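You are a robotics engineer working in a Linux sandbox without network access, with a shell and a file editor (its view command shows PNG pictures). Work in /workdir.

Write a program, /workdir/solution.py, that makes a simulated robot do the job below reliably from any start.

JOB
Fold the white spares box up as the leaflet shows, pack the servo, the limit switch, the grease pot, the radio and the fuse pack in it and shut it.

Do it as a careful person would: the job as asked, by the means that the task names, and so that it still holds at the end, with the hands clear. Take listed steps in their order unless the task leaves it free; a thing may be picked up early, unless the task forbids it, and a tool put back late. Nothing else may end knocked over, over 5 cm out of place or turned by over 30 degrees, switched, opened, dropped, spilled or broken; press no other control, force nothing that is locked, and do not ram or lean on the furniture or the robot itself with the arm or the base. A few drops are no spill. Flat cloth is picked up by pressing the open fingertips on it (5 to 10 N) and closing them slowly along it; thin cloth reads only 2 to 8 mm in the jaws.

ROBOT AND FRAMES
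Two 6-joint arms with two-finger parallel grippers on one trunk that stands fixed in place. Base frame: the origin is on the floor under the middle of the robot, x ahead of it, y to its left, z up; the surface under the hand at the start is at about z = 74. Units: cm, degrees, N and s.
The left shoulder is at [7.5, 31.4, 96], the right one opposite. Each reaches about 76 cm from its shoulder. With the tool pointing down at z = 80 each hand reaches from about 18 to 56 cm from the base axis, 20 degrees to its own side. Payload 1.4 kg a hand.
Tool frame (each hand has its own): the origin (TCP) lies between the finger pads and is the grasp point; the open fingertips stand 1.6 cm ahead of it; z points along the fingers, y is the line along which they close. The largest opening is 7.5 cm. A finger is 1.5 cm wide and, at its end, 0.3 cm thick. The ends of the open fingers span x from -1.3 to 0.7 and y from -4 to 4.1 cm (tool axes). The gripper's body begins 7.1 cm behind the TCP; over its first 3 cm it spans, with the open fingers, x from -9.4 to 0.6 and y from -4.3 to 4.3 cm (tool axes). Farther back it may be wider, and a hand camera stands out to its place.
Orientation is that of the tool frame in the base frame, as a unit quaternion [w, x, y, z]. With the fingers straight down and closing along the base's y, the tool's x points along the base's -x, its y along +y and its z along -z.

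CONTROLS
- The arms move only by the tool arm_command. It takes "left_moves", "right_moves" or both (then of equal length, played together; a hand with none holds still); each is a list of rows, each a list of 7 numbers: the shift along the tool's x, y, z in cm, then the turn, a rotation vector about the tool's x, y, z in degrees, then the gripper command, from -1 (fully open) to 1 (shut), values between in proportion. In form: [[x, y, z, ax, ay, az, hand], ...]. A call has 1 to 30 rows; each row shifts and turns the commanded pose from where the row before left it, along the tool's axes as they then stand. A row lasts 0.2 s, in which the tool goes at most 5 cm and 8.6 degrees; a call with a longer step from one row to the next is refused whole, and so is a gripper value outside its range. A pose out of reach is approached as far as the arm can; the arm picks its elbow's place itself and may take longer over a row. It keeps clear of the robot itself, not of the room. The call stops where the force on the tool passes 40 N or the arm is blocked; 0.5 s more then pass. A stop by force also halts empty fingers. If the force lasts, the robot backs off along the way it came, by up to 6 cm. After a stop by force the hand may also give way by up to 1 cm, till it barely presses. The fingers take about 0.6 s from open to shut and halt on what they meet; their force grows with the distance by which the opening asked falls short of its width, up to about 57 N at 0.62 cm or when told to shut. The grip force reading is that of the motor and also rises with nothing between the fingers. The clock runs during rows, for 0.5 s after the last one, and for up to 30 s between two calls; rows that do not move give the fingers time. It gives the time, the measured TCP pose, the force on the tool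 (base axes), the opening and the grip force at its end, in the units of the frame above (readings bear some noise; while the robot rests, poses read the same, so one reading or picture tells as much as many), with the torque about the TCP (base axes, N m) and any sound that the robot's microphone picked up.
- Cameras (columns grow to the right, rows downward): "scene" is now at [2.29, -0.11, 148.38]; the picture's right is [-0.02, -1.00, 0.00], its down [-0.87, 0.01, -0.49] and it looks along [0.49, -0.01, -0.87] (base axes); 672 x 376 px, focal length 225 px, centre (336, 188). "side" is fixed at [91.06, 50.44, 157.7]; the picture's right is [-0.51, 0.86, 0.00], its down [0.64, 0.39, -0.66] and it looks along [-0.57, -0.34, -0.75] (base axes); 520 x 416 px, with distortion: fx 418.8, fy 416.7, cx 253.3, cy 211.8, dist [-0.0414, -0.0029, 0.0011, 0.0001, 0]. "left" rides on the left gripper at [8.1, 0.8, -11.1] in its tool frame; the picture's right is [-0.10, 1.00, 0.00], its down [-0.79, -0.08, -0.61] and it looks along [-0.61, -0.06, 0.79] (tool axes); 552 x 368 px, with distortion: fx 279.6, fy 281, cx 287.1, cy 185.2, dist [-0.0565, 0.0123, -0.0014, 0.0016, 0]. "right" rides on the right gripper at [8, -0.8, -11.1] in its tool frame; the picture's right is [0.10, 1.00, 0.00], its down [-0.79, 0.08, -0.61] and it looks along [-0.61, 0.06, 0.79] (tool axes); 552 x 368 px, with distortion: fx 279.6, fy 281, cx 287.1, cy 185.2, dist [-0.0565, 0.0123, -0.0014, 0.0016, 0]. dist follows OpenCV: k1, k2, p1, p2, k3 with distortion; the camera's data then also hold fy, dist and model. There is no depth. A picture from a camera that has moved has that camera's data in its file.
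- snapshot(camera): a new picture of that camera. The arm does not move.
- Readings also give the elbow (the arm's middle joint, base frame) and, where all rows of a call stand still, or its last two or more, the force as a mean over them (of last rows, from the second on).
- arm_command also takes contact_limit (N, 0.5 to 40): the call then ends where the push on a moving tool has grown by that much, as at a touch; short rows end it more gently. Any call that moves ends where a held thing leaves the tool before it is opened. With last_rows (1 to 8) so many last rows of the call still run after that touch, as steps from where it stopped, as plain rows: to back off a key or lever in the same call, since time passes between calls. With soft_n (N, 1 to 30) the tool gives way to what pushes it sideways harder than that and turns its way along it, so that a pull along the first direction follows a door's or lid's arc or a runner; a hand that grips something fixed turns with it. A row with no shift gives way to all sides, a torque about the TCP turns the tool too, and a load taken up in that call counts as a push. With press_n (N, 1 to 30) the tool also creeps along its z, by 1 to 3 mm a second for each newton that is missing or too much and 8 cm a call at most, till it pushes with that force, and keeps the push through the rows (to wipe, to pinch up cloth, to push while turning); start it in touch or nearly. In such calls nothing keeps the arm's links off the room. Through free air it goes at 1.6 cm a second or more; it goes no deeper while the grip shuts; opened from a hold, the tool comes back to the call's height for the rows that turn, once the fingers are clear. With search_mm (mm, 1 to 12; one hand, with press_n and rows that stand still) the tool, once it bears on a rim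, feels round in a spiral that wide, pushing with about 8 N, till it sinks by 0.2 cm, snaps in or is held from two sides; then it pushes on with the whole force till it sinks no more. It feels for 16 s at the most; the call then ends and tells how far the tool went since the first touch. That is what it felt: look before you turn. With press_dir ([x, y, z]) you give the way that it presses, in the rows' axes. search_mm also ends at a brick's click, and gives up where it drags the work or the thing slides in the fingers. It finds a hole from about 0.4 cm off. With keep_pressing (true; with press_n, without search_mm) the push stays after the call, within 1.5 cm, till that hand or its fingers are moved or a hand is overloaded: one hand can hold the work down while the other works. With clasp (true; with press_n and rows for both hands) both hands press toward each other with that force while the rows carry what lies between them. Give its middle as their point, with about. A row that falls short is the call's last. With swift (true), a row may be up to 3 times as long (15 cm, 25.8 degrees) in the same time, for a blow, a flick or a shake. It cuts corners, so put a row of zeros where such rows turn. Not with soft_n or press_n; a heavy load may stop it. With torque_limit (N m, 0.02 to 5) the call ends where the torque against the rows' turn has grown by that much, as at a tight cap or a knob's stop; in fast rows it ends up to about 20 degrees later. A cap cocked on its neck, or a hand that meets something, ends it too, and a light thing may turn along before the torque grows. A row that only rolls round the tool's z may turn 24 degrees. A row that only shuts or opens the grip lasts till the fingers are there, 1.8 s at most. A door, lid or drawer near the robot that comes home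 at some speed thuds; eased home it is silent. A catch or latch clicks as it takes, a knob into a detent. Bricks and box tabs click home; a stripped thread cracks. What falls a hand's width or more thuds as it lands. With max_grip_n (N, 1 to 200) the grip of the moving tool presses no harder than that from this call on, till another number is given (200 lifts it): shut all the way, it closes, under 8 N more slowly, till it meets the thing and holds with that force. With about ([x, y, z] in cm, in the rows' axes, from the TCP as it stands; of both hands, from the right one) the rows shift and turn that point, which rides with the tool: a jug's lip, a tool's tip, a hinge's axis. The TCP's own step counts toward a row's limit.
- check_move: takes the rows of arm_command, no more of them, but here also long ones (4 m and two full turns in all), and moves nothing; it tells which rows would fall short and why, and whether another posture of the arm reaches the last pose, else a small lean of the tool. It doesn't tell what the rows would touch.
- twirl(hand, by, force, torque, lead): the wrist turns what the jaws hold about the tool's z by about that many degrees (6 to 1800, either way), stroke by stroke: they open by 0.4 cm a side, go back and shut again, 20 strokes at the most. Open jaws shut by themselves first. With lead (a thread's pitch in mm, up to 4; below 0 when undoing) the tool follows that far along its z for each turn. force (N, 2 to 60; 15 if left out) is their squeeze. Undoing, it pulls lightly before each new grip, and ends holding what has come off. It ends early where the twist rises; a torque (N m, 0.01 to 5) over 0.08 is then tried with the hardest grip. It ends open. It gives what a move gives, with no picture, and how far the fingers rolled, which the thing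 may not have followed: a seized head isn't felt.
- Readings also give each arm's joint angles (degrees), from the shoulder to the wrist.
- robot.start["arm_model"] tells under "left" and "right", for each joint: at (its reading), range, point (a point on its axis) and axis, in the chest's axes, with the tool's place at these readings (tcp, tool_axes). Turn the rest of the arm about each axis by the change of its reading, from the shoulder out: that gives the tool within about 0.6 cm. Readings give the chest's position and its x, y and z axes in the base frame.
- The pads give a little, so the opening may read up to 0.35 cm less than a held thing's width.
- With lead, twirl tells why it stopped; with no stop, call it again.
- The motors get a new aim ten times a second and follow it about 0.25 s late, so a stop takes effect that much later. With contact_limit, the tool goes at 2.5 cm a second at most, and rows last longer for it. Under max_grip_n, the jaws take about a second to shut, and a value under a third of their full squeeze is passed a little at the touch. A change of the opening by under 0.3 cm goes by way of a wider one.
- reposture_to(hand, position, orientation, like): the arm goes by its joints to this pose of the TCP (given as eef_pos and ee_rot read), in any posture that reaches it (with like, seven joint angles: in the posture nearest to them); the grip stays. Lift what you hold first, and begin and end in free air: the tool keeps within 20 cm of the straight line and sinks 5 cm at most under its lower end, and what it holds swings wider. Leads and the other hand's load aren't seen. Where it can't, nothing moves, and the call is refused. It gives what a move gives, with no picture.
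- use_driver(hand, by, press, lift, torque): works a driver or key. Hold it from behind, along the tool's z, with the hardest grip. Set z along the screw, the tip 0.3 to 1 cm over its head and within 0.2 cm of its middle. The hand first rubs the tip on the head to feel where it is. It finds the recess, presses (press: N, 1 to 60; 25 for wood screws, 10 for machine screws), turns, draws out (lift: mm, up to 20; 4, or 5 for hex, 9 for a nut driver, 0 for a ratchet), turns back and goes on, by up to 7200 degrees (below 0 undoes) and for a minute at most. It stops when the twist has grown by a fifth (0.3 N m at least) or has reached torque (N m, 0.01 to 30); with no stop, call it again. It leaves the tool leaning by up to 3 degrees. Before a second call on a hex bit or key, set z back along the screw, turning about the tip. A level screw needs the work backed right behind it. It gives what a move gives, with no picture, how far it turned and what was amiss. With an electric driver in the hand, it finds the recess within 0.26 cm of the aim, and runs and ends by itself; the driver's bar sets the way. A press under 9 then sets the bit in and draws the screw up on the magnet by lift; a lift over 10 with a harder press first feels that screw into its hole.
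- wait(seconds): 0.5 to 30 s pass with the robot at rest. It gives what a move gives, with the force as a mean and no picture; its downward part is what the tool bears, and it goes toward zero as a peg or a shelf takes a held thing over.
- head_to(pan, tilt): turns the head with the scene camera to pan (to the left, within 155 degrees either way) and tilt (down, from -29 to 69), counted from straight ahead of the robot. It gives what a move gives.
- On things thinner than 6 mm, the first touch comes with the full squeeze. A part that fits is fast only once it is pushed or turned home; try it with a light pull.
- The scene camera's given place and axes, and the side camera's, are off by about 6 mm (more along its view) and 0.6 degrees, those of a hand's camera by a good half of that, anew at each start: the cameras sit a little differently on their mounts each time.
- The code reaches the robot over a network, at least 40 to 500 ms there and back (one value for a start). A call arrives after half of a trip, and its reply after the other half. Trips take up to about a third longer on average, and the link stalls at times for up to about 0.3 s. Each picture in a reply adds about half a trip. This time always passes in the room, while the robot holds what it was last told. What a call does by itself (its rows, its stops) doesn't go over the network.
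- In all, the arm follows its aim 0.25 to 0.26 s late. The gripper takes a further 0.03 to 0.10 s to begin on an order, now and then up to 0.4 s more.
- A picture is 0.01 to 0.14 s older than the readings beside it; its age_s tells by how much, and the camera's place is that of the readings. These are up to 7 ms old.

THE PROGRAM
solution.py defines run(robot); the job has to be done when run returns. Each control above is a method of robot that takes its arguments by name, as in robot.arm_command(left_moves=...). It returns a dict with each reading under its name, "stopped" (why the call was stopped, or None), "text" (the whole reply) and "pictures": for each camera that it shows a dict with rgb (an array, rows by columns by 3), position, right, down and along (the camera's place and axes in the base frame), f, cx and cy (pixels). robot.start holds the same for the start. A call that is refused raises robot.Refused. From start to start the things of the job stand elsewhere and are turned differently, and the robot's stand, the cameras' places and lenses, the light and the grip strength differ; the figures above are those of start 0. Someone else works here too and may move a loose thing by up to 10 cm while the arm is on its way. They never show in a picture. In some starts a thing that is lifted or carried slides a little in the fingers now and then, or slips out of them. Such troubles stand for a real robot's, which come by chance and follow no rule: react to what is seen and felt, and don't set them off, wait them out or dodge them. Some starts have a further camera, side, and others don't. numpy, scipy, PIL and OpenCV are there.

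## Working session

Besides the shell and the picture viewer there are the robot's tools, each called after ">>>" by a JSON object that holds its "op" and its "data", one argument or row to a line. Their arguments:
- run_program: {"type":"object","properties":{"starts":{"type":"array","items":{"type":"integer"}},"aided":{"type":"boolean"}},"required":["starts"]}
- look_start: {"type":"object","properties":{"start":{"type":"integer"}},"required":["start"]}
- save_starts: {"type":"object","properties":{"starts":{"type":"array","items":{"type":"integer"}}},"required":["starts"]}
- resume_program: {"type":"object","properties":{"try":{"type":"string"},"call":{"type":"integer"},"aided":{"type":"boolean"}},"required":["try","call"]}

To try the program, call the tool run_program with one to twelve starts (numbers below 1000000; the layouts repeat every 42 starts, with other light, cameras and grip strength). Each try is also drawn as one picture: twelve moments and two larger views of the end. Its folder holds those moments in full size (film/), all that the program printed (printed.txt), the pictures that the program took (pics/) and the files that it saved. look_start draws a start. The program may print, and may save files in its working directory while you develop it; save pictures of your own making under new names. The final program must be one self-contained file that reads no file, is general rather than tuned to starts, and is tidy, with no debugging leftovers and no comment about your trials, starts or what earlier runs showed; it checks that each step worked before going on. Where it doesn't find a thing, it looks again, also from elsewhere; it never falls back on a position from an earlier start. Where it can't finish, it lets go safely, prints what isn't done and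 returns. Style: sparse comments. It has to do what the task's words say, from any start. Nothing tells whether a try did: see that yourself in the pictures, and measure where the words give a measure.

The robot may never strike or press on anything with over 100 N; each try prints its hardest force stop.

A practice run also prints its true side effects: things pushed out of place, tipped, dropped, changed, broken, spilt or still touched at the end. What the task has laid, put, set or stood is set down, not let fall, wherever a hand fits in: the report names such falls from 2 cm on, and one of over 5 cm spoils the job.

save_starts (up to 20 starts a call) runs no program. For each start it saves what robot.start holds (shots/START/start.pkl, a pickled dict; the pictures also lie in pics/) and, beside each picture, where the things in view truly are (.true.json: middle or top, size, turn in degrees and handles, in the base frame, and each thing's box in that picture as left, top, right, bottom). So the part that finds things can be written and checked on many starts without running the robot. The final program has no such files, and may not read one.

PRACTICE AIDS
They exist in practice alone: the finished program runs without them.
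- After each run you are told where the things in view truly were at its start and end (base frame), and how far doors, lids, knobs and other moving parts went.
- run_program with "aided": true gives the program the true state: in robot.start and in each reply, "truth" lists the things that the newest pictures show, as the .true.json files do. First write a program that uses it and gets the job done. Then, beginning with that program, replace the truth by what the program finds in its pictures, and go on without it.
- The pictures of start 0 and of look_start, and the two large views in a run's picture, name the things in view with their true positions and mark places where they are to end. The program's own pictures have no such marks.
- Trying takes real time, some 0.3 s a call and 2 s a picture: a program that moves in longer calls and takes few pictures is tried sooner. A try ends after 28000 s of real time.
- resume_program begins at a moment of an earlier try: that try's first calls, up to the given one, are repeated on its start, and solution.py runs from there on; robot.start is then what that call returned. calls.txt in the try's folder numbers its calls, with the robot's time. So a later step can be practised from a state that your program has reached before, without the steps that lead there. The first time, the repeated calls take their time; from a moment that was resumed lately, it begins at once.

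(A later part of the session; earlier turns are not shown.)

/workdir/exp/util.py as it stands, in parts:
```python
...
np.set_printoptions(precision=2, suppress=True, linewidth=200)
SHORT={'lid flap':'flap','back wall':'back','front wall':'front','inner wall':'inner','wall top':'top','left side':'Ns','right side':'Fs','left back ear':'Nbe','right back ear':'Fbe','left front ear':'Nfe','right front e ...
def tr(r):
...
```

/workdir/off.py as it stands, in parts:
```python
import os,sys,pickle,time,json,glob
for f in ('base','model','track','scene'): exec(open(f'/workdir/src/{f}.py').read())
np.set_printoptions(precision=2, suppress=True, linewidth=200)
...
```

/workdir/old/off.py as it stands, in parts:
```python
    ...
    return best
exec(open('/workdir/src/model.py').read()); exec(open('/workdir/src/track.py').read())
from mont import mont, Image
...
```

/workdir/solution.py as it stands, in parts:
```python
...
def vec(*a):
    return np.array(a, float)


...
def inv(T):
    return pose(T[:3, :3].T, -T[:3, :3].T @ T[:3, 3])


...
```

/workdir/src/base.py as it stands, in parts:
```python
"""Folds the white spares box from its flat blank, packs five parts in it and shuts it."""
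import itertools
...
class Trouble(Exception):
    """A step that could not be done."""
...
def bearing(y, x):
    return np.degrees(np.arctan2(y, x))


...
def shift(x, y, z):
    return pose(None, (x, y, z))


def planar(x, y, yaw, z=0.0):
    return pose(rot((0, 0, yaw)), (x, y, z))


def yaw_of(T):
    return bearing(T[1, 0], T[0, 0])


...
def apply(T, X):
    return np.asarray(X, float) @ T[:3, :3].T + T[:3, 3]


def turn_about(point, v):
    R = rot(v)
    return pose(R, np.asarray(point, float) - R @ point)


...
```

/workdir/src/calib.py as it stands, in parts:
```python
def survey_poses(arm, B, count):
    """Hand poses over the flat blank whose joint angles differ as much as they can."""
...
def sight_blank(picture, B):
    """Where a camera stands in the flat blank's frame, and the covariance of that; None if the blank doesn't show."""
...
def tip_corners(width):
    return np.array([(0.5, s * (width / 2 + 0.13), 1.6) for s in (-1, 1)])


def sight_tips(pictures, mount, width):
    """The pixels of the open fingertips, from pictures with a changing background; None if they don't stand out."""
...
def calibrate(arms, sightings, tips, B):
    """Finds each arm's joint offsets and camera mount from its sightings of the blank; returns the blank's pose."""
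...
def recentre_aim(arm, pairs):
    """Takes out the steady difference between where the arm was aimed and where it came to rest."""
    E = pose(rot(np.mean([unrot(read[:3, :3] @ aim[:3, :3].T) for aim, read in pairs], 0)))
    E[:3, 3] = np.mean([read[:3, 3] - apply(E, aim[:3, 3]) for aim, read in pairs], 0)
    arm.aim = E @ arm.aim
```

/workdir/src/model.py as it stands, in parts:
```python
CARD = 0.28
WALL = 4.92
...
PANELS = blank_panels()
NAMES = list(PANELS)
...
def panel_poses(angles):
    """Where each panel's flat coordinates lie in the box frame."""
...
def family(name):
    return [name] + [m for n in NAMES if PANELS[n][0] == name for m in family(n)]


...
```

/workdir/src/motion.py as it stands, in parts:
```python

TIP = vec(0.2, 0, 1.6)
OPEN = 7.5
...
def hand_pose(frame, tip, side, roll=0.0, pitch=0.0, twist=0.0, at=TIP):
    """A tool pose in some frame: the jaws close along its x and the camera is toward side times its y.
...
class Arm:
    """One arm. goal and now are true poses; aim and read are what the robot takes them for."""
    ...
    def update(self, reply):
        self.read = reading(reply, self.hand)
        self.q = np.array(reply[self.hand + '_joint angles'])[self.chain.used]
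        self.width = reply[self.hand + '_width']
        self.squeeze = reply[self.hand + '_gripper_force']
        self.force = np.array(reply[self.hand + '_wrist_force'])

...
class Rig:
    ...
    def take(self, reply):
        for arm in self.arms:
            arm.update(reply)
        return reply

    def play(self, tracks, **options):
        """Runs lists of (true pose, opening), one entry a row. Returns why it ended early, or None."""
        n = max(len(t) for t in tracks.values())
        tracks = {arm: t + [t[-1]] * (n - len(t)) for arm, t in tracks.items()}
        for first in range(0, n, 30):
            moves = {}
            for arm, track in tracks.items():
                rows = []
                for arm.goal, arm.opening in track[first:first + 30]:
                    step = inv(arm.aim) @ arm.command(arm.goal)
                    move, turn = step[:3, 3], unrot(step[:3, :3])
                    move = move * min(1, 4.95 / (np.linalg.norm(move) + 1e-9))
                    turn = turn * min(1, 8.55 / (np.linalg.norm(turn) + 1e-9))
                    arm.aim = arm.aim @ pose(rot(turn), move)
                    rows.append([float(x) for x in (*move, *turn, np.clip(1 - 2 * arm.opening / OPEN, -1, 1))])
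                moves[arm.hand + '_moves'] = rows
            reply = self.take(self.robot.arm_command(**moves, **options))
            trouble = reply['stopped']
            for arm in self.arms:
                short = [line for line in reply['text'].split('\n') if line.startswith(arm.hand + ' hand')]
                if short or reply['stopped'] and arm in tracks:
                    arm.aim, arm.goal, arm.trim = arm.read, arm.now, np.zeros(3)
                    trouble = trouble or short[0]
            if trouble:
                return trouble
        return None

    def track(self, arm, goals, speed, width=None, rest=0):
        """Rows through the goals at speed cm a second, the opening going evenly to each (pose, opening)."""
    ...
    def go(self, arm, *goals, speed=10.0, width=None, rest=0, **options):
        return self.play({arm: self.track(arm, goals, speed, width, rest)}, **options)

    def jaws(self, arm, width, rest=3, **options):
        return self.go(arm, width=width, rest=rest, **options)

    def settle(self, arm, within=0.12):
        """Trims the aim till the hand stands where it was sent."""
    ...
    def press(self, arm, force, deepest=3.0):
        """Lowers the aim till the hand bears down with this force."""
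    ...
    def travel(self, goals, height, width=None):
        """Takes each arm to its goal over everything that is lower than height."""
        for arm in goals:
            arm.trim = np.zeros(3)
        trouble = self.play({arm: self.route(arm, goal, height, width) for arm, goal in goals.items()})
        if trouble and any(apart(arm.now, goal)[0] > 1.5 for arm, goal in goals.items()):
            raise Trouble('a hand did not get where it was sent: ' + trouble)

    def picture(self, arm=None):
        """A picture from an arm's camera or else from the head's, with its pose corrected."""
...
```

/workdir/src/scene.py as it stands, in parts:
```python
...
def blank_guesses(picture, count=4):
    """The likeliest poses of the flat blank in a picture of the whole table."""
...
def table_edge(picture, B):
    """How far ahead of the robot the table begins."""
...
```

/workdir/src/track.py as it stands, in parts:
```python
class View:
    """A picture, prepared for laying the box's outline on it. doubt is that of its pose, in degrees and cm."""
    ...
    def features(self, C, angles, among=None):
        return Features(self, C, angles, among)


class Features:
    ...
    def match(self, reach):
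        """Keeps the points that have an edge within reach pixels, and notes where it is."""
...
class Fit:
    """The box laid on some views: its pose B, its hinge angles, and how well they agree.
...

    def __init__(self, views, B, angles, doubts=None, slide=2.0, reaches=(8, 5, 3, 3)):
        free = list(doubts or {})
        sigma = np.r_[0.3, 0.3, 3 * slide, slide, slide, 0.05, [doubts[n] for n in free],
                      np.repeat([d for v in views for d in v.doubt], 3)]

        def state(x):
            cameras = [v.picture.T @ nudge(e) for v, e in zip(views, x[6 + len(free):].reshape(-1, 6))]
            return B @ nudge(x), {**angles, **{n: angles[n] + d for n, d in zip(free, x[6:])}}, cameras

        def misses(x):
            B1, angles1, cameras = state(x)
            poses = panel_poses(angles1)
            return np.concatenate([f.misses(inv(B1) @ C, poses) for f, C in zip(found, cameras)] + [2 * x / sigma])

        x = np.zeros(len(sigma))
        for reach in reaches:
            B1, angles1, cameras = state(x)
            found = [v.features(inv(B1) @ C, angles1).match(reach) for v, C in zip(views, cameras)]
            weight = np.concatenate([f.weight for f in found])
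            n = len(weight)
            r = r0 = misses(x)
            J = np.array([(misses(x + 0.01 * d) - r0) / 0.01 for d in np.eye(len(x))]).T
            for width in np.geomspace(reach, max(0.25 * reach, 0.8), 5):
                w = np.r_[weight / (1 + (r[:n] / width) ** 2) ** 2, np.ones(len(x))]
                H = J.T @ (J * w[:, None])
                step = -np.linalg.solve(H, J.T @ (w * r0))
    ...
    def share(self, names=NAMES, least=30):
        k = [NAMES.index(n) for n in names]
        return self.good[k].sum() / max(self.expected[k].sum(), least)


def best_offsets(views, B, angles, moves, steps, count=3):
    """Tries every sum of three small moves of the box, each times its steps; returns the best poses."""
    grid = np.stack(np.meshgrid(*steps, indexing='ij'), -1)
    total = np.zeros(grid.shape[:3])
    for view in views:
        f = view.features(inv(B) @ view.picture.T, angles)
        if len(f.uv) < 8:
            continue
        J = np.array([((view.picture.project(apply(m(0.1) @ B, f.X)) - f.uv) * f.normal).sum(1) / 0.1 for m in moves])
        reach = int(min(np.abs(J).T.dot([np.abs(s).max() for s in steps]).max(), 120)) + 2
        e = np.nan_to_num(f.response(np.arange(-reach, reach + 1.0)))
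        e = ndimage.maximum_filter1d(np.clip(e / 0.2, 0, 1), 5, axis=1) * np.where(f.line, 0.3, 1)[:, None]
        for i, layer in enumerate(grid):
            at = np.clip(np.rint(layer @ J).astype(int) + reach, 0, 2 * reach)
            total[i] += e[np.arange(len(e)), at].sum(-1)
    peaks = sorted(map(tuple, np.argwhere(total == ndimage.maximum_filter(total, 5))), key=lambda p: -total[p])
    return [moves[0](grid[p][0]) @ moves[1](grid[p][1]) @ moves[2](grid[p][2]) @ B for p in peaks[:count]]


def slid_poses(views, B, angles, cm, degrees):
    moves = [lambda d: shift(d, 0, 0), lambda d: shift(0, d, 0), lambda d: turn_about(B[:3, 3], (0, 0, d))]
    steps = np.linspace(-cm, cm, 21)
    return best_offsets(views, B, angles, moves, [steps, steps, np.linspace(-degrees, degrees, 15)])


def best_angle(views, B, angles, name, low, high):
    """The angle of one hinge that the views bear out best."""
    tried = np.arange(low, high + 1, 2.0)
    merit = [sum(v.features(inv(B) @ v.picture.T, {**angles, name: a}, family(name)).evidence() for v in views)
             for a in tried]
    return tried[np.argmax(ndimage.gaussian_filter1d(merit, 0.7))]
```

```bash
cd /workdir; sed -i 's/TIP = vec(0.2, 0, 1.6)/TIP = vec(0.2, 0, 1.52)/' src/motion.py; sed -i 's/(0.5, s \* (width \/ 2 + 0.13), 1.6)/(0.5, s * (width \/ 2 + 0.13), TIP[2])/' src/calib.py
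python3 - <<'EOF'
s=open('src/track.py').read()
s=s.replace("slide=2.0, reaches=(8, 5, 3, 3)):","slide=2.0, reaches=(8, 5, 3, 3), among=None):")
s=s.replace("v.features(inv(B1) @ C, angles1).match(reach)","v.features(inv(B1) @ C, angles1, among).match(reach)")
s=s.replace("def best_offsets(views, B, angles, moves, steps, count=3):","def best_offsets(views, B, angles, moves, steps, among=None, count=3):")
s=s.replace("f = view.features(inv(B) @ view.picture.T, angles)\n","f = view.features(inv(B) @ view.picture.T, angles, among)\n")
s=s.replace("def slid_poses(views, B, angles, cm, degrees):","def slid_poses(views, B, angles, cm, degrees, among):")
s=s.replace("np.linspace(-degrees, degrees, 15)])","np.linspace(-degrees, degrees, 15)], among)")
open('src/track.py','w').write(s)
EOF
cat >> src/model.py <<'EOF'


def hinge_frame(name, angles=None):
    """A frame on a panel's crease, fixed to its parent: x is the way outward when flat, z the parent's inner side."""
    parent, crease, (a, b), _ = PANELS[name]
    return panel_poses(angles or {})[NAMES.index(parent)] @ planar(*crease, bearing(b, a))


def panel_length(name):
    _, crease, out, outline = PANELS[name]
    return float(np.sort((np.array(outline) - crease) @ out)[-1])
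EOF
cat > src/bench.py <<'EOF'


class Bench(Rig):
    """The robot together with what it knows of the box."""

    def __init__(self, robot):
        super().__init__(robot)
        self.B = None
        self.angles = {name: 0.0 for name in NAMES[1:]}
        self.edge = 0.0

    def rest_pose(self, arm):
        return hand_pose(np.eye(4), (25, 48 * arm.side, TABLE + 23), arm.side, twist=115 * arm.side)

    def park(self, *arms):
        self.travel({arm: self.rest_pose(arm) for arm in arms or self.arms}, 16, OPEN)

    def find_blank(self):
        for pan, tilt in ((0, 57), (15, 50), (-15, 64)):
            self.take(self.robot.head_to(pan=pan, tilt=tilt))
            view = View(self.picture(), (0.6, 0.6))
            fit = max((Fit([view], B, {}, slide=3, reaches=(5, 3, 2)) for B in blank_guesses(view.picture)),
                      key=lambda f: f.merit)
            if fit.share() > 0.6:
                return fit.B
        raise Trouble('the flat box was not found')

    def survey(self):
        """Finds the blank and calibrates both arms and the head's camera on it."""
        self.park()
        B = self.find_blank()
        sightings, tips = [], []
        for arm in self.arms:
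            pictures, rests = [], []
            for goal in survey_poses(arm, B, 7):
                self.travel({arm: goal}, 5)
                pictures.append(self.picture(arm))
                rests.append((arm.aim, arm.read))
                seen = sight_blank(pictures[-1], B)
                if seen:
                    sightings.append((arm, arm.q, pictures[-1].given, *seen))
            if sum(s[0] is arm for s in sightings) < 4:
                raise Trouble('the hand cameras did not make out the blank')
            mount = inv(arm.read) @ pictures[-1].given
            pixels = sight_tips(pictures, mount, arm.width)
            if pixels is not None:
                tips.append((arm, pictures[0], mount, arm.width, pixels))
            recentre_aim(arm, rests)
            self.park(arm)
        self.B = calibrate(self.arms, sightings, tips, B)
        view = View(self.picture(), (0.7, 0.7))
        fit = Fit([view], self.B, {}, slide=0.01, reaches=(7, 5, 3, 2))
        self.scene_error = inv(view.picture.given) @ fit.cameras[0]
        self.edge = table_edge(self.picture(), self.B)

    def look(self, *arms, changed=None, slide=1.5):
        """Updates the box's pose and angles. changed gives the range in which each moved hinge may now stand."""
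        changed = changed or {}
        views = [View(self.picture(arm), (0.25, 0.12)) for arm in arms] + [View(self.picture(), (0.12, 0.2))]
        moved = {n for name in changed for n in family(name)}
        among = [n for n in NAMES if n not in moved]
        angles = dict(self.angles)
        guesses = [self.B] + slid_poses(views, self.B, angles, slide, 4 * slide, among)
        fit = max((Fit(views, B, angles, slide=slide, reaches=(6, 3), among=among) for B in guesses),
                  key=lambda f: f.merit)
        for name, (low, high) in changed.items():
            angles[name] = best_angle(views, fit.B, angles, name, low, high)
        doubts = {n: 8 if n in changed else 2 for n in angles if n in changed or angles[n] > 2}
        fit = Fit(views, fit.B, angles, doubts, slide=0.5, reaches=(5, 3, 3))
        self.B, self.angles = planar(*fit.B[:2, 3], yaw_of(fit.B), TABLE), fit.angles
        return fit
EOF
cat > src/folds.py <<'EOF'


def push_point(length, angle, depth):
    """Where the shut fingertips stand in a hinge frame (x, z) to have a panel at this angle, depth below its edge."""
    below = vec(length * cos(angle) + 0.45 + 0.23 * depth, max(length * sin(angle) + CARD / 2 - depth, 0.45))
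    r = length - depth
    onto = vec(r * cos(angle) + 0.45 * sin(angle), r * sin(angle) - 0.2 * cos(angle) + CARD / 2)
    return below + (onto - below) * np.clip((angle - 70) / 30, 0, 1)


class Folder(Bench):
    def hold(self, arm, T, force=17):
        """Bears down on the card with both open fingertips; T is the touching pose in the box frame."""
        self.travel({arm: shift(0, 0, 1.2) @ self.B @ T}, self.height(), OPEN)
        self.go(arm, self.B @ T, speed=4)
        if not self.press(arm, force):
            raise Trouble('the box could not be held down')

    def let_go(self, arm):
        self.go(arm, shift(0, 0, 2.5) @ arm.goal, speed=5)

    def height(self):
        """A height over the table that clears the box and the parts."""
        poses = panel_poses(self.angles)
        return max(4.0, 2 + max(apply(T, [(*p, 0) for p in PANELS[n][3]])[:, 2].max() for n, T in zip(NAMES, poses)))

    def pinch(self, arm, H, side, pitch, reach, roll, squeeze=(15, 15), force=28):
        """Lifts a flap's edge, reach from the crease, between one tip on the card and one beside the edge."""
        inner, outer = -1.4, reach + 0.4
        width = min(OPEN, outer - inner)
        start = self.B @ hand_pose(H, (outer - width / 2, 0, CARD / 2), side, -2.8, pitch)
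        self.travel({arm: shift(0, 0, 1.5) @ start}, self.height(), width)
        self.go(arm, shift(0, 0, 0.45) @ start, speed=3)
        self.settle(arm)
        self.press(arm, 11)
        self.jaws(arm, width - 1.8, rest=5, max_grip_n=squeeze[0] + 2)
        self.press(arm, force - 2)
        log = [self.note(arm)]
        axis = (self.B @ H)[:3, 1]
        rolled = 0
        while rolled < roll - 0.5:
            step = min(4, roll - rolled)
            pivot = apply(arm.goal, TIP - vec(0, side * arm.width / 2, 0))
            sink = np.clip((force - arm.force[2]) / 25, -0.25, 0.25) + 0.07
            goal = shift(0, 0, -sink) @ turn_about(pivot, -axis * step) @ arm.goal
            stopped = self.go(arm, goal, speed=1.4, max_grip_n=squeeze[rolled >= 12])
            rolled += step
            log.append(self.note(arm))
            if stopped or arm.squeeze < 1.5:
                break
        self.go(arm, shift(0, 0, 0.9) @ arm.goal, speed=5, width=min(OPEN, arm.width + 0.8), max_grip_n=200)
        self.go(arm, shift(0, 0, 2) @ turn_about(apply(arm.goal, TIP), axis * rolled) @ arm.goal, width=OPEN)
        print('   pinch', ' '.join(log))
EOF
cat > exp/h.py <<'EOF'


import pickle, json, time, os
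np.set_printoptions(precision=2, suppress=True, linewidth=200)
SHORT={'lid flap':'flap','back wall':'back','front wall':'front','inner wall':'inner','wall top':'top','left side':'side-','right side':'side+','left back ear':'back ear-','right back ear':'back ear+','left front ear':'front ear-','right front ear':'front ear+','left lid wing':'wing-','right lid wing':'wing+','lid':'lid'}
_log=open('log.txt','w')
def print(*a):
    _log.write(' '.join(str(x) for x in a).replace('np.float64','')+'\n'); _log.flush()
class Spy:
    def __init__(s,robot): s._r=robot; s.start=robot.start; s.Refused=robot.Refused; s.calls=0; s.T={}; s.last=robot.start; s.eat(robot.start)
    def eat(s,r):
        s.last=r; s.fresh=set()
        for t in r.get('truth') or []:
            n=t['name']
            if n=='white spares box': s.T['box']=(t['centre'],t['yaw'],t['tilt']); s.fresh.add('box')
            elif n.startswith('white spares box ') and 'now' in t: s.T[SHORT[n[17:]]]=t['now']; s.fresh.add(SHORT[n[17:]])
            else: s.T[n]=t
    def __getattr__(s,n):
        f=getattr(s._r,n)
        def call(**k):
            r=f(**k); s.calls+=1; s.eat(r)
            if n=='arm_command':
                short=[l for l in r['text'].split('\n') if l.startswith(('left hand','right hand'))]
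                if r['stopped'] or short: print('   !!',s.calls,str(r['stopped'])[:110],short and short[0][:200])
            return r
        return call
def _note(self,arm):
    return ','.join(f"{self.robot.T.get(n,-99):.0f}" for n in self.watch)+f"/{arm.squeeze:.0f}/{arm.width:.2f}/{arm.force[2]:.0f}"
Bench.note=_note; Bench.watch=()
def tv(j,*names): return ','.join(f"{j.robot.T.get(n,-99):.0f}"+('' if n in j.robot.fresh else '?') for n in names or j.watch)
def report(j,tag='',fit=None):
    T=j.robot.T; s=f"[{j.robot.calls} {j.robot.last.get('time',0):.0f}s] {tag} B=({j.B[0,3]:.1f},{j.B[1,3]:.1f},{yaw_of(j.B):.1f})"
    if 'box' in T: s+=f" true({T['box'][0][0]},{T['box'][0][1]},{T['box'][1]:.0f}"+(f" z{T['box'][0][2]} tilt{T['box'][2]})" if T['box'][2] else ')')
    s+=' '+' '.join(f"{n}={a:.0f}/{tv(j,n)}" for n,a in j.angles.items() if abs(a)>2 or abs(T.get(n,0))>2)
    print(s+(f' share {fit.share():.2f}' if fit else ''))
def save(j,tag):
    d={k:v for k,v in j.__dict__.items() if k not in('robot','arms')}
    pickle.dump((d,[a.__dict__ for a in j.arms],j.robot.T),open(f'ck_{tag}.pkl','wb')); print('checkpoint',tag,'call',j.robot.calls)
def restore(cls,robot,path,calls=0):
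    d,arms,T=pickle.load(open('/workdir/'+path,'rb')); j=cls.__new__(cls); j.__dict__.update(d); j.robot=Spy(robot); j.robot.calls=calls; j.arms=[]
    for a in arms: x=Arm.__new__(Arm); x.__dict__.update(a); j.arms.append(x)
    j.robot.T={**T,**j.robot.T}; return j
def snap(j,*cams):
    for c in cams: j.robot.snapshot(camera=c)
EOF
cat > exp/e10.py <<'EOF'
def run(robot):
    j=Folder(Spy(robot)); L,R=j.arms
    j.survey(); report(j,f'edge {j.edge}'); print([a.offsets for a in j.arms]); save(j,'survey')
    n='side-'; j.watch=(n,); H=hinge_frame(n)@shift(0,2,0)
    for k,(roll,sq) in enumerate(((20,(15,15)),(28,(14,8)))):
        j.pinch(R,H,1,10,WALL*cos(j.angles[n]),roll,sq)
        report(j,'pinch',j.look(R,changed={n:(0,50)}))
    save(j,'pinched')
    j.travel({R:j.B@hand_pose(H,(6.5,3,7),1,0,15)},5,0)
    j.hold(L,hand_pose(np.eye(4),(1,6,CARD),1,0,30))
    report(j,'held',j.look(R,L))
    H=hinge_frame(n)@shift(0,4,0)
    def P(t,d=1.0,back=0):
        x,z=push_point(WALL,t,d); return j.B@hand_pose(H,(x+back,0,z),1,np.interp(t,(20,70),(-12,0)),15)
    t0=j.angles[n]
    j.travel({R:P(t0,1.5,0.7)},4,0); s=[]
    for t in (t0,35,50,70,90): j.go(R,P(t,np.interp(t,(30,60),(1.5,1))),speed=4); s.append(f'{t:.0f}:'+tv(j))
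    print(s); last=90
    for m,w in((90,0),(110,0),(110,10),(130,0),(145,0),(160,0)):
        j.go(R,*[P(t) for t in np.linspace(last,m,6)],speed=6);s=[tv(j)]
        if w: j.robot.wait(seconds=w);s.append(tv(j))
        last=m-65
        j.go(R,*[P(t) for t in np.linspace(m,last,6)],speed=7);s.append(tv(j))
        j.robot.wait(seconds=4);s.append(tv(j))
        report(j,f'{m} {w} {s}',j.look(R,L,changed={n:(30,130)}))
    for k in range(2): j.robot.wait(seconds=30);print(tv(j))
    snap(j,'side')
EOF
cat > b2 <<'EOF'
#!/bin/bash
cd /workdir; ./b src/{base,model,track,scene,motion,calib,bench,folds}.py $(ls src/items.py src/job.py 2>/dev/null) exp/h.py "$@"
EOF
chmod +x b2; ./b2 exp/e10.py
```

```text
(no output)
```

>>> {"op": "run_program", "data": {
  "starts": [13],
  "aided": true
}}

```text
start 13: the program crashed; ended at 75 s after 37 calls; force stops 0; side effects: none; picture: runs/018_start13/film.png
truly, at the start (base frame, cm): white spares box middle [41.7, 1.5, 74.1], turned 18.0 degrees; servo middle [62.0, -21.9, 75.0], turned 0.0 degrees; white spares box inside top [41.7, 1.7, 74.3], turned 18.0 degrees; limit switch middle [46.9, -24.4, 74.9], turned -113.0 degrees; grease pot middle [27.3, -25.6, 75.2], turned -82.0 degrees; radio middle [28.4, 48.6, 75.0], turned -118.0 degrees; fuse pack middle [50.3, 37.4, 75.1], turned 163.0 degrees; white spares box left front ear middle [34.8, -13.0, 74.1], turned to -0.0 degrees (shut 90.0, open 0.0); white spares box wall top middle [46.1, -12.2, 74.1], turned to -0.0 degrees (shut 90.0, open 0.0); white spares box inner wall middle [47.0, -14.8, 74.1], turned to 0.0 degrees (shut 90.0, open 0.0); white spares box front wall middle [45.3, -9.5, 74.1], turned to -0.0 degrees (shut 90.0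, open 0.0); white spares box left side middle [31.2, -1.8, 74.1], turned to 0.0 degrees (shut 90.0, open 0.0); line sensor middle [34.0, -36.5, 75.8], turned -90.0 degrees; long spacer middle [45.0, -36.4, 76.3], turned -90.0 degrees; white spares box lid flap middle [31.6, 33.3, 74.1], turned to 0.0 degrees (shut 90.0, open 0.0); white spares box right front ear middle [55.9, -6.3, 74.1], turned to -0.0 degrees (shut 90.0, open 0.0)
truly, at the end (base frame, cm): white spares box middle [41.7, 1.5, 74.1], turned 18.0 degrees; servo middle [62.0, -21.9, 75.0], turned 0.0 degrees; white spares box inside top [41.7, 1.7, 74.3], turned 18.0 degrees; limit switch middle [46.9, -24.4, 74.9], turned -113.0 degrees; grease pot middle [27.3, -25.6, 75.2], turned -82.0 degrees; radio middle [28.4, 48.6, 75.0], turned -118.0 degrees; fuse pack middle [50.3, 37.4, 75.1], turned 163.0 degrees; battery cell middle [33.5, -48.0, 75.7], turned -90.0 degrees; battery cell middle [33.5, -42.5, 75.7], turned -90.0 degrees; gear motor middle [33.0, -54.5, 75.9], turned -90.0 degrees; line sensor middle [34.0, -36.5, 75.8], turned -90.0 degrees; parts board middle [38.5, -46.5, 75.0], turned -90.0 degrees; white spares box lid flap middle [31.6, 33.3, 74.1], turned to 0.0 degrees (shut 90.0, open 0.0); rover wheel middle [44.0, -55.5, 77.6], turned -172.0 degrees; long spacer middle [45.0, -49.0, 76.3], turned -90.0 degrees; long spacer middle [45.0, -44.8, 76.3], turned -90.0 degrees
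truly, parts that move: white spares box left front ear turns from 90 (shut) to 0 (open) degrees: -0 at the start, -0 to -0 on the way, -0 at the end; white spares box wall top turns from 90 (shut) to 0 (open) degrees: -0 at the start, -0 to -0 on the way, -0 at the end; white spares box inner wall turns from 90 (shut) to 0 (open) degrees: 0 at the start, 0 to 0 on the way, 0 at the end; white spares box front wall turns from 90 (shut) to 0 (open) degrees: -0 at the start, -0 to -0 on the way, -0 at the end; white spares box left side turns from 90 (shut) to 0 (open) degrees: 0 at the start, 0 to 0 on the way, 0 at the end; white spares box lid flap turns from 90 (shut) to 0 (open) degrees: 0 at the start, 0 to 0 on the way, 0 at the end; white spares box right front ear turns from 90 (shut) to 0 (open) degrees: -0 at the start, -0 to -0 on the way, -0 at the end; white spares box lid turns from 90 (shut) to 0 (open) degrees: 0 at the start, 0 to 0 on the way, 0 at the end
Traceback (most recent call last):
  File "solution.py", line 975, in run
    j.survey(); report(j,f'edge {j.edge}'); print([a.offsets for a in j.arms]); save(j,'survey')
                                                                                ~~~~^^^^^^^^^^^^
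  File "solution.py", line 966, in save
    pickle.dump((d,[a.__dict__ for a in j.arms],j.robot.T),open(f'ck_{tag}.pkl','wb')); print('checkpoint',tag,'call',j.robot.calls)
    ~~~~~~~~~~~^^^^^^^^^^^^^^^^^^^^^^^^^^^^^^^^^^^^^^^^^^^^^^^^^^^^^^^^^^^^^^^^^^^^^^^
_pickle.PicklingError: Can't pickle <class '<run_path>.Chain'>: import of module '<run_path>' failed
```

```bash
cd /workdir; ./show '[-6:]' | cut -c1-400
```

```text
/workdir/runs/018_start13
[37 0s] edge 21.5 B=(40.8,1.7,18.3) true(41.7,1.5,18) 
[array([-0.9 ,  0.55,  0.99,  1.38, -1.01,  0.88]), array([-0.34,  0.43,  0.6 ,  1.07, -1.34, -1.84])]

Traceback (most recent call last):
  File "solution.py", line 975, in run
    j.survey(); report(j,f'edge {j.edge}'); print([a.offsets for a in j.arms]); save(j,'survey')
                                                                                ~~~~^^^^^^^^^^^^
  File "solution.py", line 966, in save
    pickle.dump((d,[a.__dict__ for a in j.arms],j.robot.T),open(f'ck_{tag}.pkl','wb')); print('checkpoint',tag,'call',j.robot.calls)
    ~~~~~~~~~~~^^^^^^^^^^^^^^^^^^^^^^^^^^^^^^^^^^^^^^^^^^^^^^^^^^^^^^^^^^^^^^^^^^^^^^^
_pickle.PicklingError: Can't pickle <class '<run_path>.Chain'>: import of module '<run_path>' failed
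```

```bash
cd /workdir && ls && wc -l src/* exp/h.py exp/e10.py && cat src/base.py src/model.py
```

```text
__pycache__
b
b2
exp
fit0.py
lib0.py
mont.py
off.py
old
pics
runs
shots
show
solution.py
src
start0
v
  191 src/base.py
   71 src/bench.py
   88 src/calib.py
   53 src/folds.py
  107 src/model.py
  196 src/motion.py
   53 src/scene.py
  169 src/track.py
   44 exp/h.py
   27 exp/e10.py
  999 total
"""Folds the white spares box from its flat blank, packs five parts in it and shuts it."""
import itertools

import cv2
import numpy as np
from scipy import ndimage
from scipy.optimize import least_squares
from scipy.spatial.transform import Rotation

HANDS = ('left', 'right')
TABLE = 74.0
DOWN = np.diag([-1.0, 1.0, -1.0])


class Trouble(Exception):
    """A step that could not be done."""


def vec(*a):
    return np.array(a, float)


def unit(v):
    return np.asarray(v, float) / np.linalg.norm(v)


def cos(degrees):
    return np.cos(np.radians(degrees))


def sin(degrees):
    return np.sin(np.radians(degrees))


def bearing(y, x):
    return np.degrees(np.arctan2(y, x))


def wrap(degrees, period=360):
    return (degrees + period / 2) % period - period / 2


def rot(v):
    """The matrix of a rotation vector in degrees."""
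    return cv2.Rodrigues(np.radians(np.asarray(v, float)))[0]


def unrot(R):
    return np.degrees(Rotation.from_matrix(R).as_rotvec())


def pose(R=None, p=(0, 0, 0)):
    T = np.eye(4)
    if R is not None:
        T[:3, :3] = R
    T[:3, 3] = p
    return T


def shift(x, y, z):
    return pose(None, (x, y, z))


def planar(x, y, yaw, z=0.0):
    return pose(rot((0, 0, yaw)), (x, y, z))


def yaw_of(T):
    return bearing(T[1, 0], T[0, 0])


def nudge(x):
    return pose(rot(x[:3]), x[3:6])


def inv(T):
    return pose(T[:3, :3].T, -T[:3, :3].T @ T[:3, 3])


def apply(T, X):
    return np.asarray(X, float) @ T[:3, :3].T + T[:3, 3]


def turn_about(point, v):
    R = rot(v)
    return pose(R, np.asarray(point, float) - R @ point)


def blend(A, B, s):
    return pose(A[:3, :3] @ rot(s * unrot(A[:3, :3].T @ B[:3, :3])), A[:3, 3] + s * (B[:3, 3] - A[:3, 3]))


def apart(A, B):
    """The distance and the angle between two poses."""
    return np.linalg.norm(B[:3, 3] - A[:3, 3]), np.linalg.norm(unrot(A[:3, :3].T @ B[:3, :3]))


class Chain:
    """The kinematics of an arm: an upright joint, three parallel ones and a two-joint wrist."""

    def __init__(self, model, chest):
        self.used = [i for i, a in enumerate(model['axis']) if np.linalg.norm(a) > 0.5]
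        self.at = np.array(model['at'], float)[self.used]
        self.lo, self.hi = np.array(model['range'], float)[self.used].T
        self.points = apply(chest, np.array(model['point'])[self.used])
        self.axes = np.array([chest[:3, :3] @ unit(model['axis'][i]) for i in self.used])
        self.tool = chest @ pose(Rotation.from_matrix(np.array(model['tool_axes']).T).as_matrix(), model['tcp'])
        normal, bend, roll = self.axes[[1, 4, 5]]
        self.square = self.at.copy()
        self.square[4] += wrap(bearing(-normal @ roll, normal @ np.cross(bend, roll)), 180)
        T, points, axes = self.frames(self.square)
        wrist = points[5] + axes[5] * ((points[4] - points[5]) @ axes[5])
        self.wrist = apply(inv(T), wrist)
        self.heading = bearing(-axes[1][0], axes[1][1])
        back = rot((0, 0, -self.heading))
        self.plane = [complex(*(back @ (p - points[0]))[[0, 2]]) for p in (*points[1:4], wrist)]
        self.basis = Rotation.from_matrix(back @ np.array([axes[1], axes[4], np.cross(axes[1], axes[4])]).T).as_matrix()
        self.roll_sign = np.sign(axes[5] @ np.cross(axes[1], axes[4]))
        self.rest = (back @ T[:3, :3]).T @ self.basis

    def frames(self, q):
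        T, points, axes = np.eye(4), [], []
        for p, a, d in zip(self.points, self.axes, q - self.at):
            points.append(apply(T, p))
            axes.append(T[:3, :3] @ a)
            T = T @ turn_about(p, a * d)
        return T @ self.tool, np.array(points), np.array(axes)

    def forward(self, q):
        return self.frames(q)[0]

    def inverse(self, T):
        """Joint angles for an array of tool poses, and the room in degrees that is left to the nearest limit."""
        R = T[..., :3, :3]
        W = T[..., :3, 3] + R @ self.wrist - self.points[0]
        heading = bearing(W[..., 1], W[..., 0])
        c, s = cos(heading)[..., None], sin(heading)[..., None]
        M = np.stack([c * R[..., 0, :] + s * R[..., 1, :], c * R[..., 1, :] - s * R[..., 0, :], R[..., 2, :]], -2)
        M = self.basis.T @ M @ self.rest
        pitch = bearing(-M[..., 1, 2], M[..., 2, 2])
        bend = np.degrees(np.arcsin(np.clip(M[..., 0, 2], -1, 1)))
        roll = bearing(-M[..., 0, 1], M[..., 0, 0]) * self.roll_sign
        shoulder, elbow, hand, wrist = self.plane
        span = np.hypot(W[..., 0], W[..., 1]) + 1j * W[..., 2] - shoulder
        span = span - (wrist - hand) * np.exp(-1j * np.radians(pitch))
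        a, b, d = abs(elbow - shoulder), abs(hand - elbow), np.abs(span)
        upper = np.angle(span) + np.arccos(np.clip((a * a + d * d - b * b) / (2 * a * d), -1, 1))
        lower = np.angle(span - a * np.exp(1j * upper))
        first = wrap(np.degrees(np.angle(elbow - shoulder) - upper))
        second = wrap(np.degrees(np.angle(hand - elbow) - lower))
        turn = wrap(heading - self.heading) * np.sign(self.axes[0][2])
        q = wrap(self.square + np.stack([turn, first, second - first, pitch - second, bend, roll], -1))
        return q, np.minimum(np.minimum(q - self.lo, self.hi - q).min(-1), 5 * (a + b - 0.6 - d))


class Picture:
    def __init__(self, data):
        self.rgb = np.asarray(data['rgb'])
        self.K = np.array([[data['f'], 0, data['cx']], [0, data.get('fy', data['f']), data['cy']], [0, 0, 1.0]])
        self.dist = np.array(data.get('dist', np.zeros(5)), float)
        R = Rotation.from_matrix(np.array([data['right'], data['down'], data['along']]).T).as_matrix()
        self.given = pose(R, data['position'])
        self.T = self.given

    def pixels(self, C):
        """The pixels of points in the camera's frame."""
        z = np.maximum(C[..., 2], 0.5)
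        x, y = C[..., 0] / z, C[..., 1] / z
        k1, k2, p1, p2 = self.dist[:4]
        r = np.minimum(x * x + y * y, 2.5)
        g = 1 + r * (k1 + k2 * r)
        u = x * g + 2 * p1 * x * y + p2 * (r + 2 * x * x)
        v = y * g + 2 * p2 * x * y + p1 * (r + 2 * y * y)
        return np.stack([self.K[0, 0] * u + self.K[0, 2], self.K[1, 1] * v + self.K[1, 2]], -1)

    def project(self, X, T=None):
        return self.pixels(apply(inv(self.T if T is None else T), X))

    def on_plane(self, uv, z):
        n = cv2.undistortPoints(np.array(uv, float).reshape(-1, 1, 2), self.K, self.dist).reshape(-1, 2)
        d = np.c_[n, np.ones(len(n))] @ self.T[:3, :3].T
        return self.T[:3, 3] + d * ((z - self.T[2, 3]) / np.minimum(d[:, 2], -1e-3))[:, None]

    def from_above(self, xs, ys, z):
        """The level plane at height z on a grid (rows along x, columns along y), and where it is in view."""
        X = np.stack([*np.meshgrid(xs, ys, indexing='ij'), np.full((len(xs), len(ys)), z)], -1)
        C = apply(inv(self.T), X)
        uv = self.pixels(C).astype(np.float32)
        h, w = self.rgb.shape[:2]
        seen = (C[..., 2] > 1) & (uv > 0).all(-1) & (uv < (w - 1, h - 1)).all(-1)
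        return cv2.remap(self.rgb, uv, None, cv2.INTER_LINEAR).astype(np.float32), seen


CARD = 0.28
WALL = 4.92
SIDES = {'+': 1, '-': -1}


def both(points):
    return points + [(-u, v) for u, v in points[::-1]]


def blank_panels():
    """For each panel of the flat blank: its parent, the middle of its crease, the way outward and its outline.

    The box frame lies on the table under the middle of the floor, with v toward the lid and u across.
    """
    panels = {
        'floor': (None, (0, 0), (0, 1), both([(8.65, -9.15), (8.65, 9.15)])),
        'front': ('floor', (0, -9.15), (0, -1), both([(8.65, -9.15), (8.65, -14.07)])),
        'top': ('front', (0, -14.07), (0, -1), both([(8.3, -14.07), (8.3, -14.75)])),
        'inner': ('top', (0, -14.75), (0, -1),
                  both([(8.3, -14.75), (8.3, -19.3), (6.5, -19.3), (6.3, -19.6), (3.1, -19.6), (2.9, -19.3)])),
        'back': ('floor', (0, 9.15), (0, 1), both([(8.65, 9.15), (8.65, 14.04)])),
        'lid': ('back', (0, 14.04), (0, 1), both([(8.2, 14.04), (8.2, 31.35)])),
        'flap': ('lid', (0, 31.35), (0, 1), both([(7.8, 31.35), (6.7, 35.4)]))}
    for c, s in SIDES.items():
        for name, parent, crease, out, outline in (
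                ('side', 'floor', (8.65, 0), (1, 0), [(8.65, -8.8), (13.57, -8.8), (13.57, 8.8), (8.65, 8.8)]),
                ('front ear', 'side' + c, (11.1, -8.8), (0, -1),
                 [(8.9, -8.8), (13.3, -8.8), (13.3, -12.8), (12.3, -14.7), (8.9, -14.7)]),
                ('back ear', 'side' + c, (11.1, 8.8), (0, 1),
                 [(8.9, 8.8), (13.3, 8.8), (13.3, 12.5), (12.3, 14.4), (8.9, 14.4)]),
                ('wing', 'lid', (8.2, 23), (1, 0),
                 [(8.2, 14.65), (9.4, 15.15), (10.6, 16.3), (11.6, 17.7), (12.4, 19.2), (12.4, 29.2), (8.2, 30.65)])):
            panels[name + c] = (parent, (s * crease[0], crease[1]), (s * out[0], out[1]),
                                [(s * u, v) for u, v in outline])
    return panels


PANELS = blank_panels()
NAMES = list(PANELS)
SLOTS = [[(s * 2.85, -8.62), (s * 6.55, -8.62), (s * 6.55, -8.17), (s * 2.85, -8.17)] for s in (1, -1)]


def panel_poses(angles):
    """Where each panel's flat coordinates lie in the box frame."""
    poses = {'floor': np.eye(4)}
    for name in NAMES[1:]:
        parent, crease, (a, b), _ = PANELS[name]
        poses[name] = poses[parent] @ turn_about(vec(*crease, CARD / 2), vec(b, -a, 0) * angles.get(name, 0))
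    return np.array([poses[n] for n in NAMES])


def family(name):
    return [name] + [m for n in NAMES if PANELS[n][0] == name for m in family(n)]


def rim_points(step=0.45):
    """Points along all outlines: panel, place, way outward and the panel beyond (-1 at a cut edge)."""
    outlines = [np.array(PANELS[n][3], np.float32) for n in NAMES]
    found = []
    for i, outline, hole in [(i, o, False) for i, o in enumerate(outlines)] + [(0, np.float32(s), True) for s in SLOTS]:
        for a, b in zip(outline, np.roll(outline, -1, 0)):
            length = np.linalg.norm(b - a)
            if length < 0.8:
                continue
            out = vec(b[1] - a[1], a[0] - b[0]) / length
            if (cv2.pointPolygonTest(outline, tuple(map(float, (a + b) / 2 + 0.05 * out)), False) > 0) != hole:
                out = -out
            n = max(1, int(length / step))
            for s in (np.arange(n) + 0.5) / n:
                p = a + s * (b - a)
                beyond = [j for j, o in enumerate(outlines)
                          if j != i and cv2.pointPolygonTest(o, tuple(map(float, p + 0.05 * out)), False) > 0]
                found.append((i, (*p, CARD / 2), (*out, 0), beyond[0] if beyond else -1))
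    return [np.array(column) for column in zip(*found)]


RIM_PANEL, RIM_PLACE, RIM_OUT, RIM_BEYOND = rim_points()
HULLS = [cv2.convexHull(np.array(PANELS[n][3], np.float32), clockwise=False)[:, 0].astype(float) for n in NAMES]


def hidden(points, owner, eye, poses):
    """Which points of the box frame some panel hides from the eye."""
    result = np.zeros(len(points), bool)
    for i, (T, hull) in enumerate(zip(poses, HULLS)):
        P, E = apply(inv(T), points), apply(inv(T), eye)
        a, b = P[:, 2] - CARD / 2, E[2] - CARD / 2
        crosses = (a * b < 0) & (owner != i)
        if crosses.any():
            X = P[crosses, :2] + (E[:2] - P[crosses, :2]) * (a / (a - b + 1e-12))[crosses, None]
            along = np.roll(hull, -1, 0) - hull
            along /= np.linalg.norm(along, axis=1)[:, None]
            D = X[:, None] - hull
            result[crosses] |= (along[:, 0] * D[..., 1] - along[:, 1] * D[..., 0] > -0.15).all(1)
    return result


def hinge_frame(name, angles=None):
    """A frame on a panel's crease, fixed to its parent: x is the way outward when flat, z the parent's inner side."""
    parent, crease, (a, b), _ = PANELS[name]
    return panel_poses(angles or {})[NAMES.index(parent)] @ planar(*crease, bearing(b, a))


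def panel_length(name):
    _, crease, out, outline = PANELS[name]
    return float(np.sort((np.array(outline) - crease) @ out)[-1])
```

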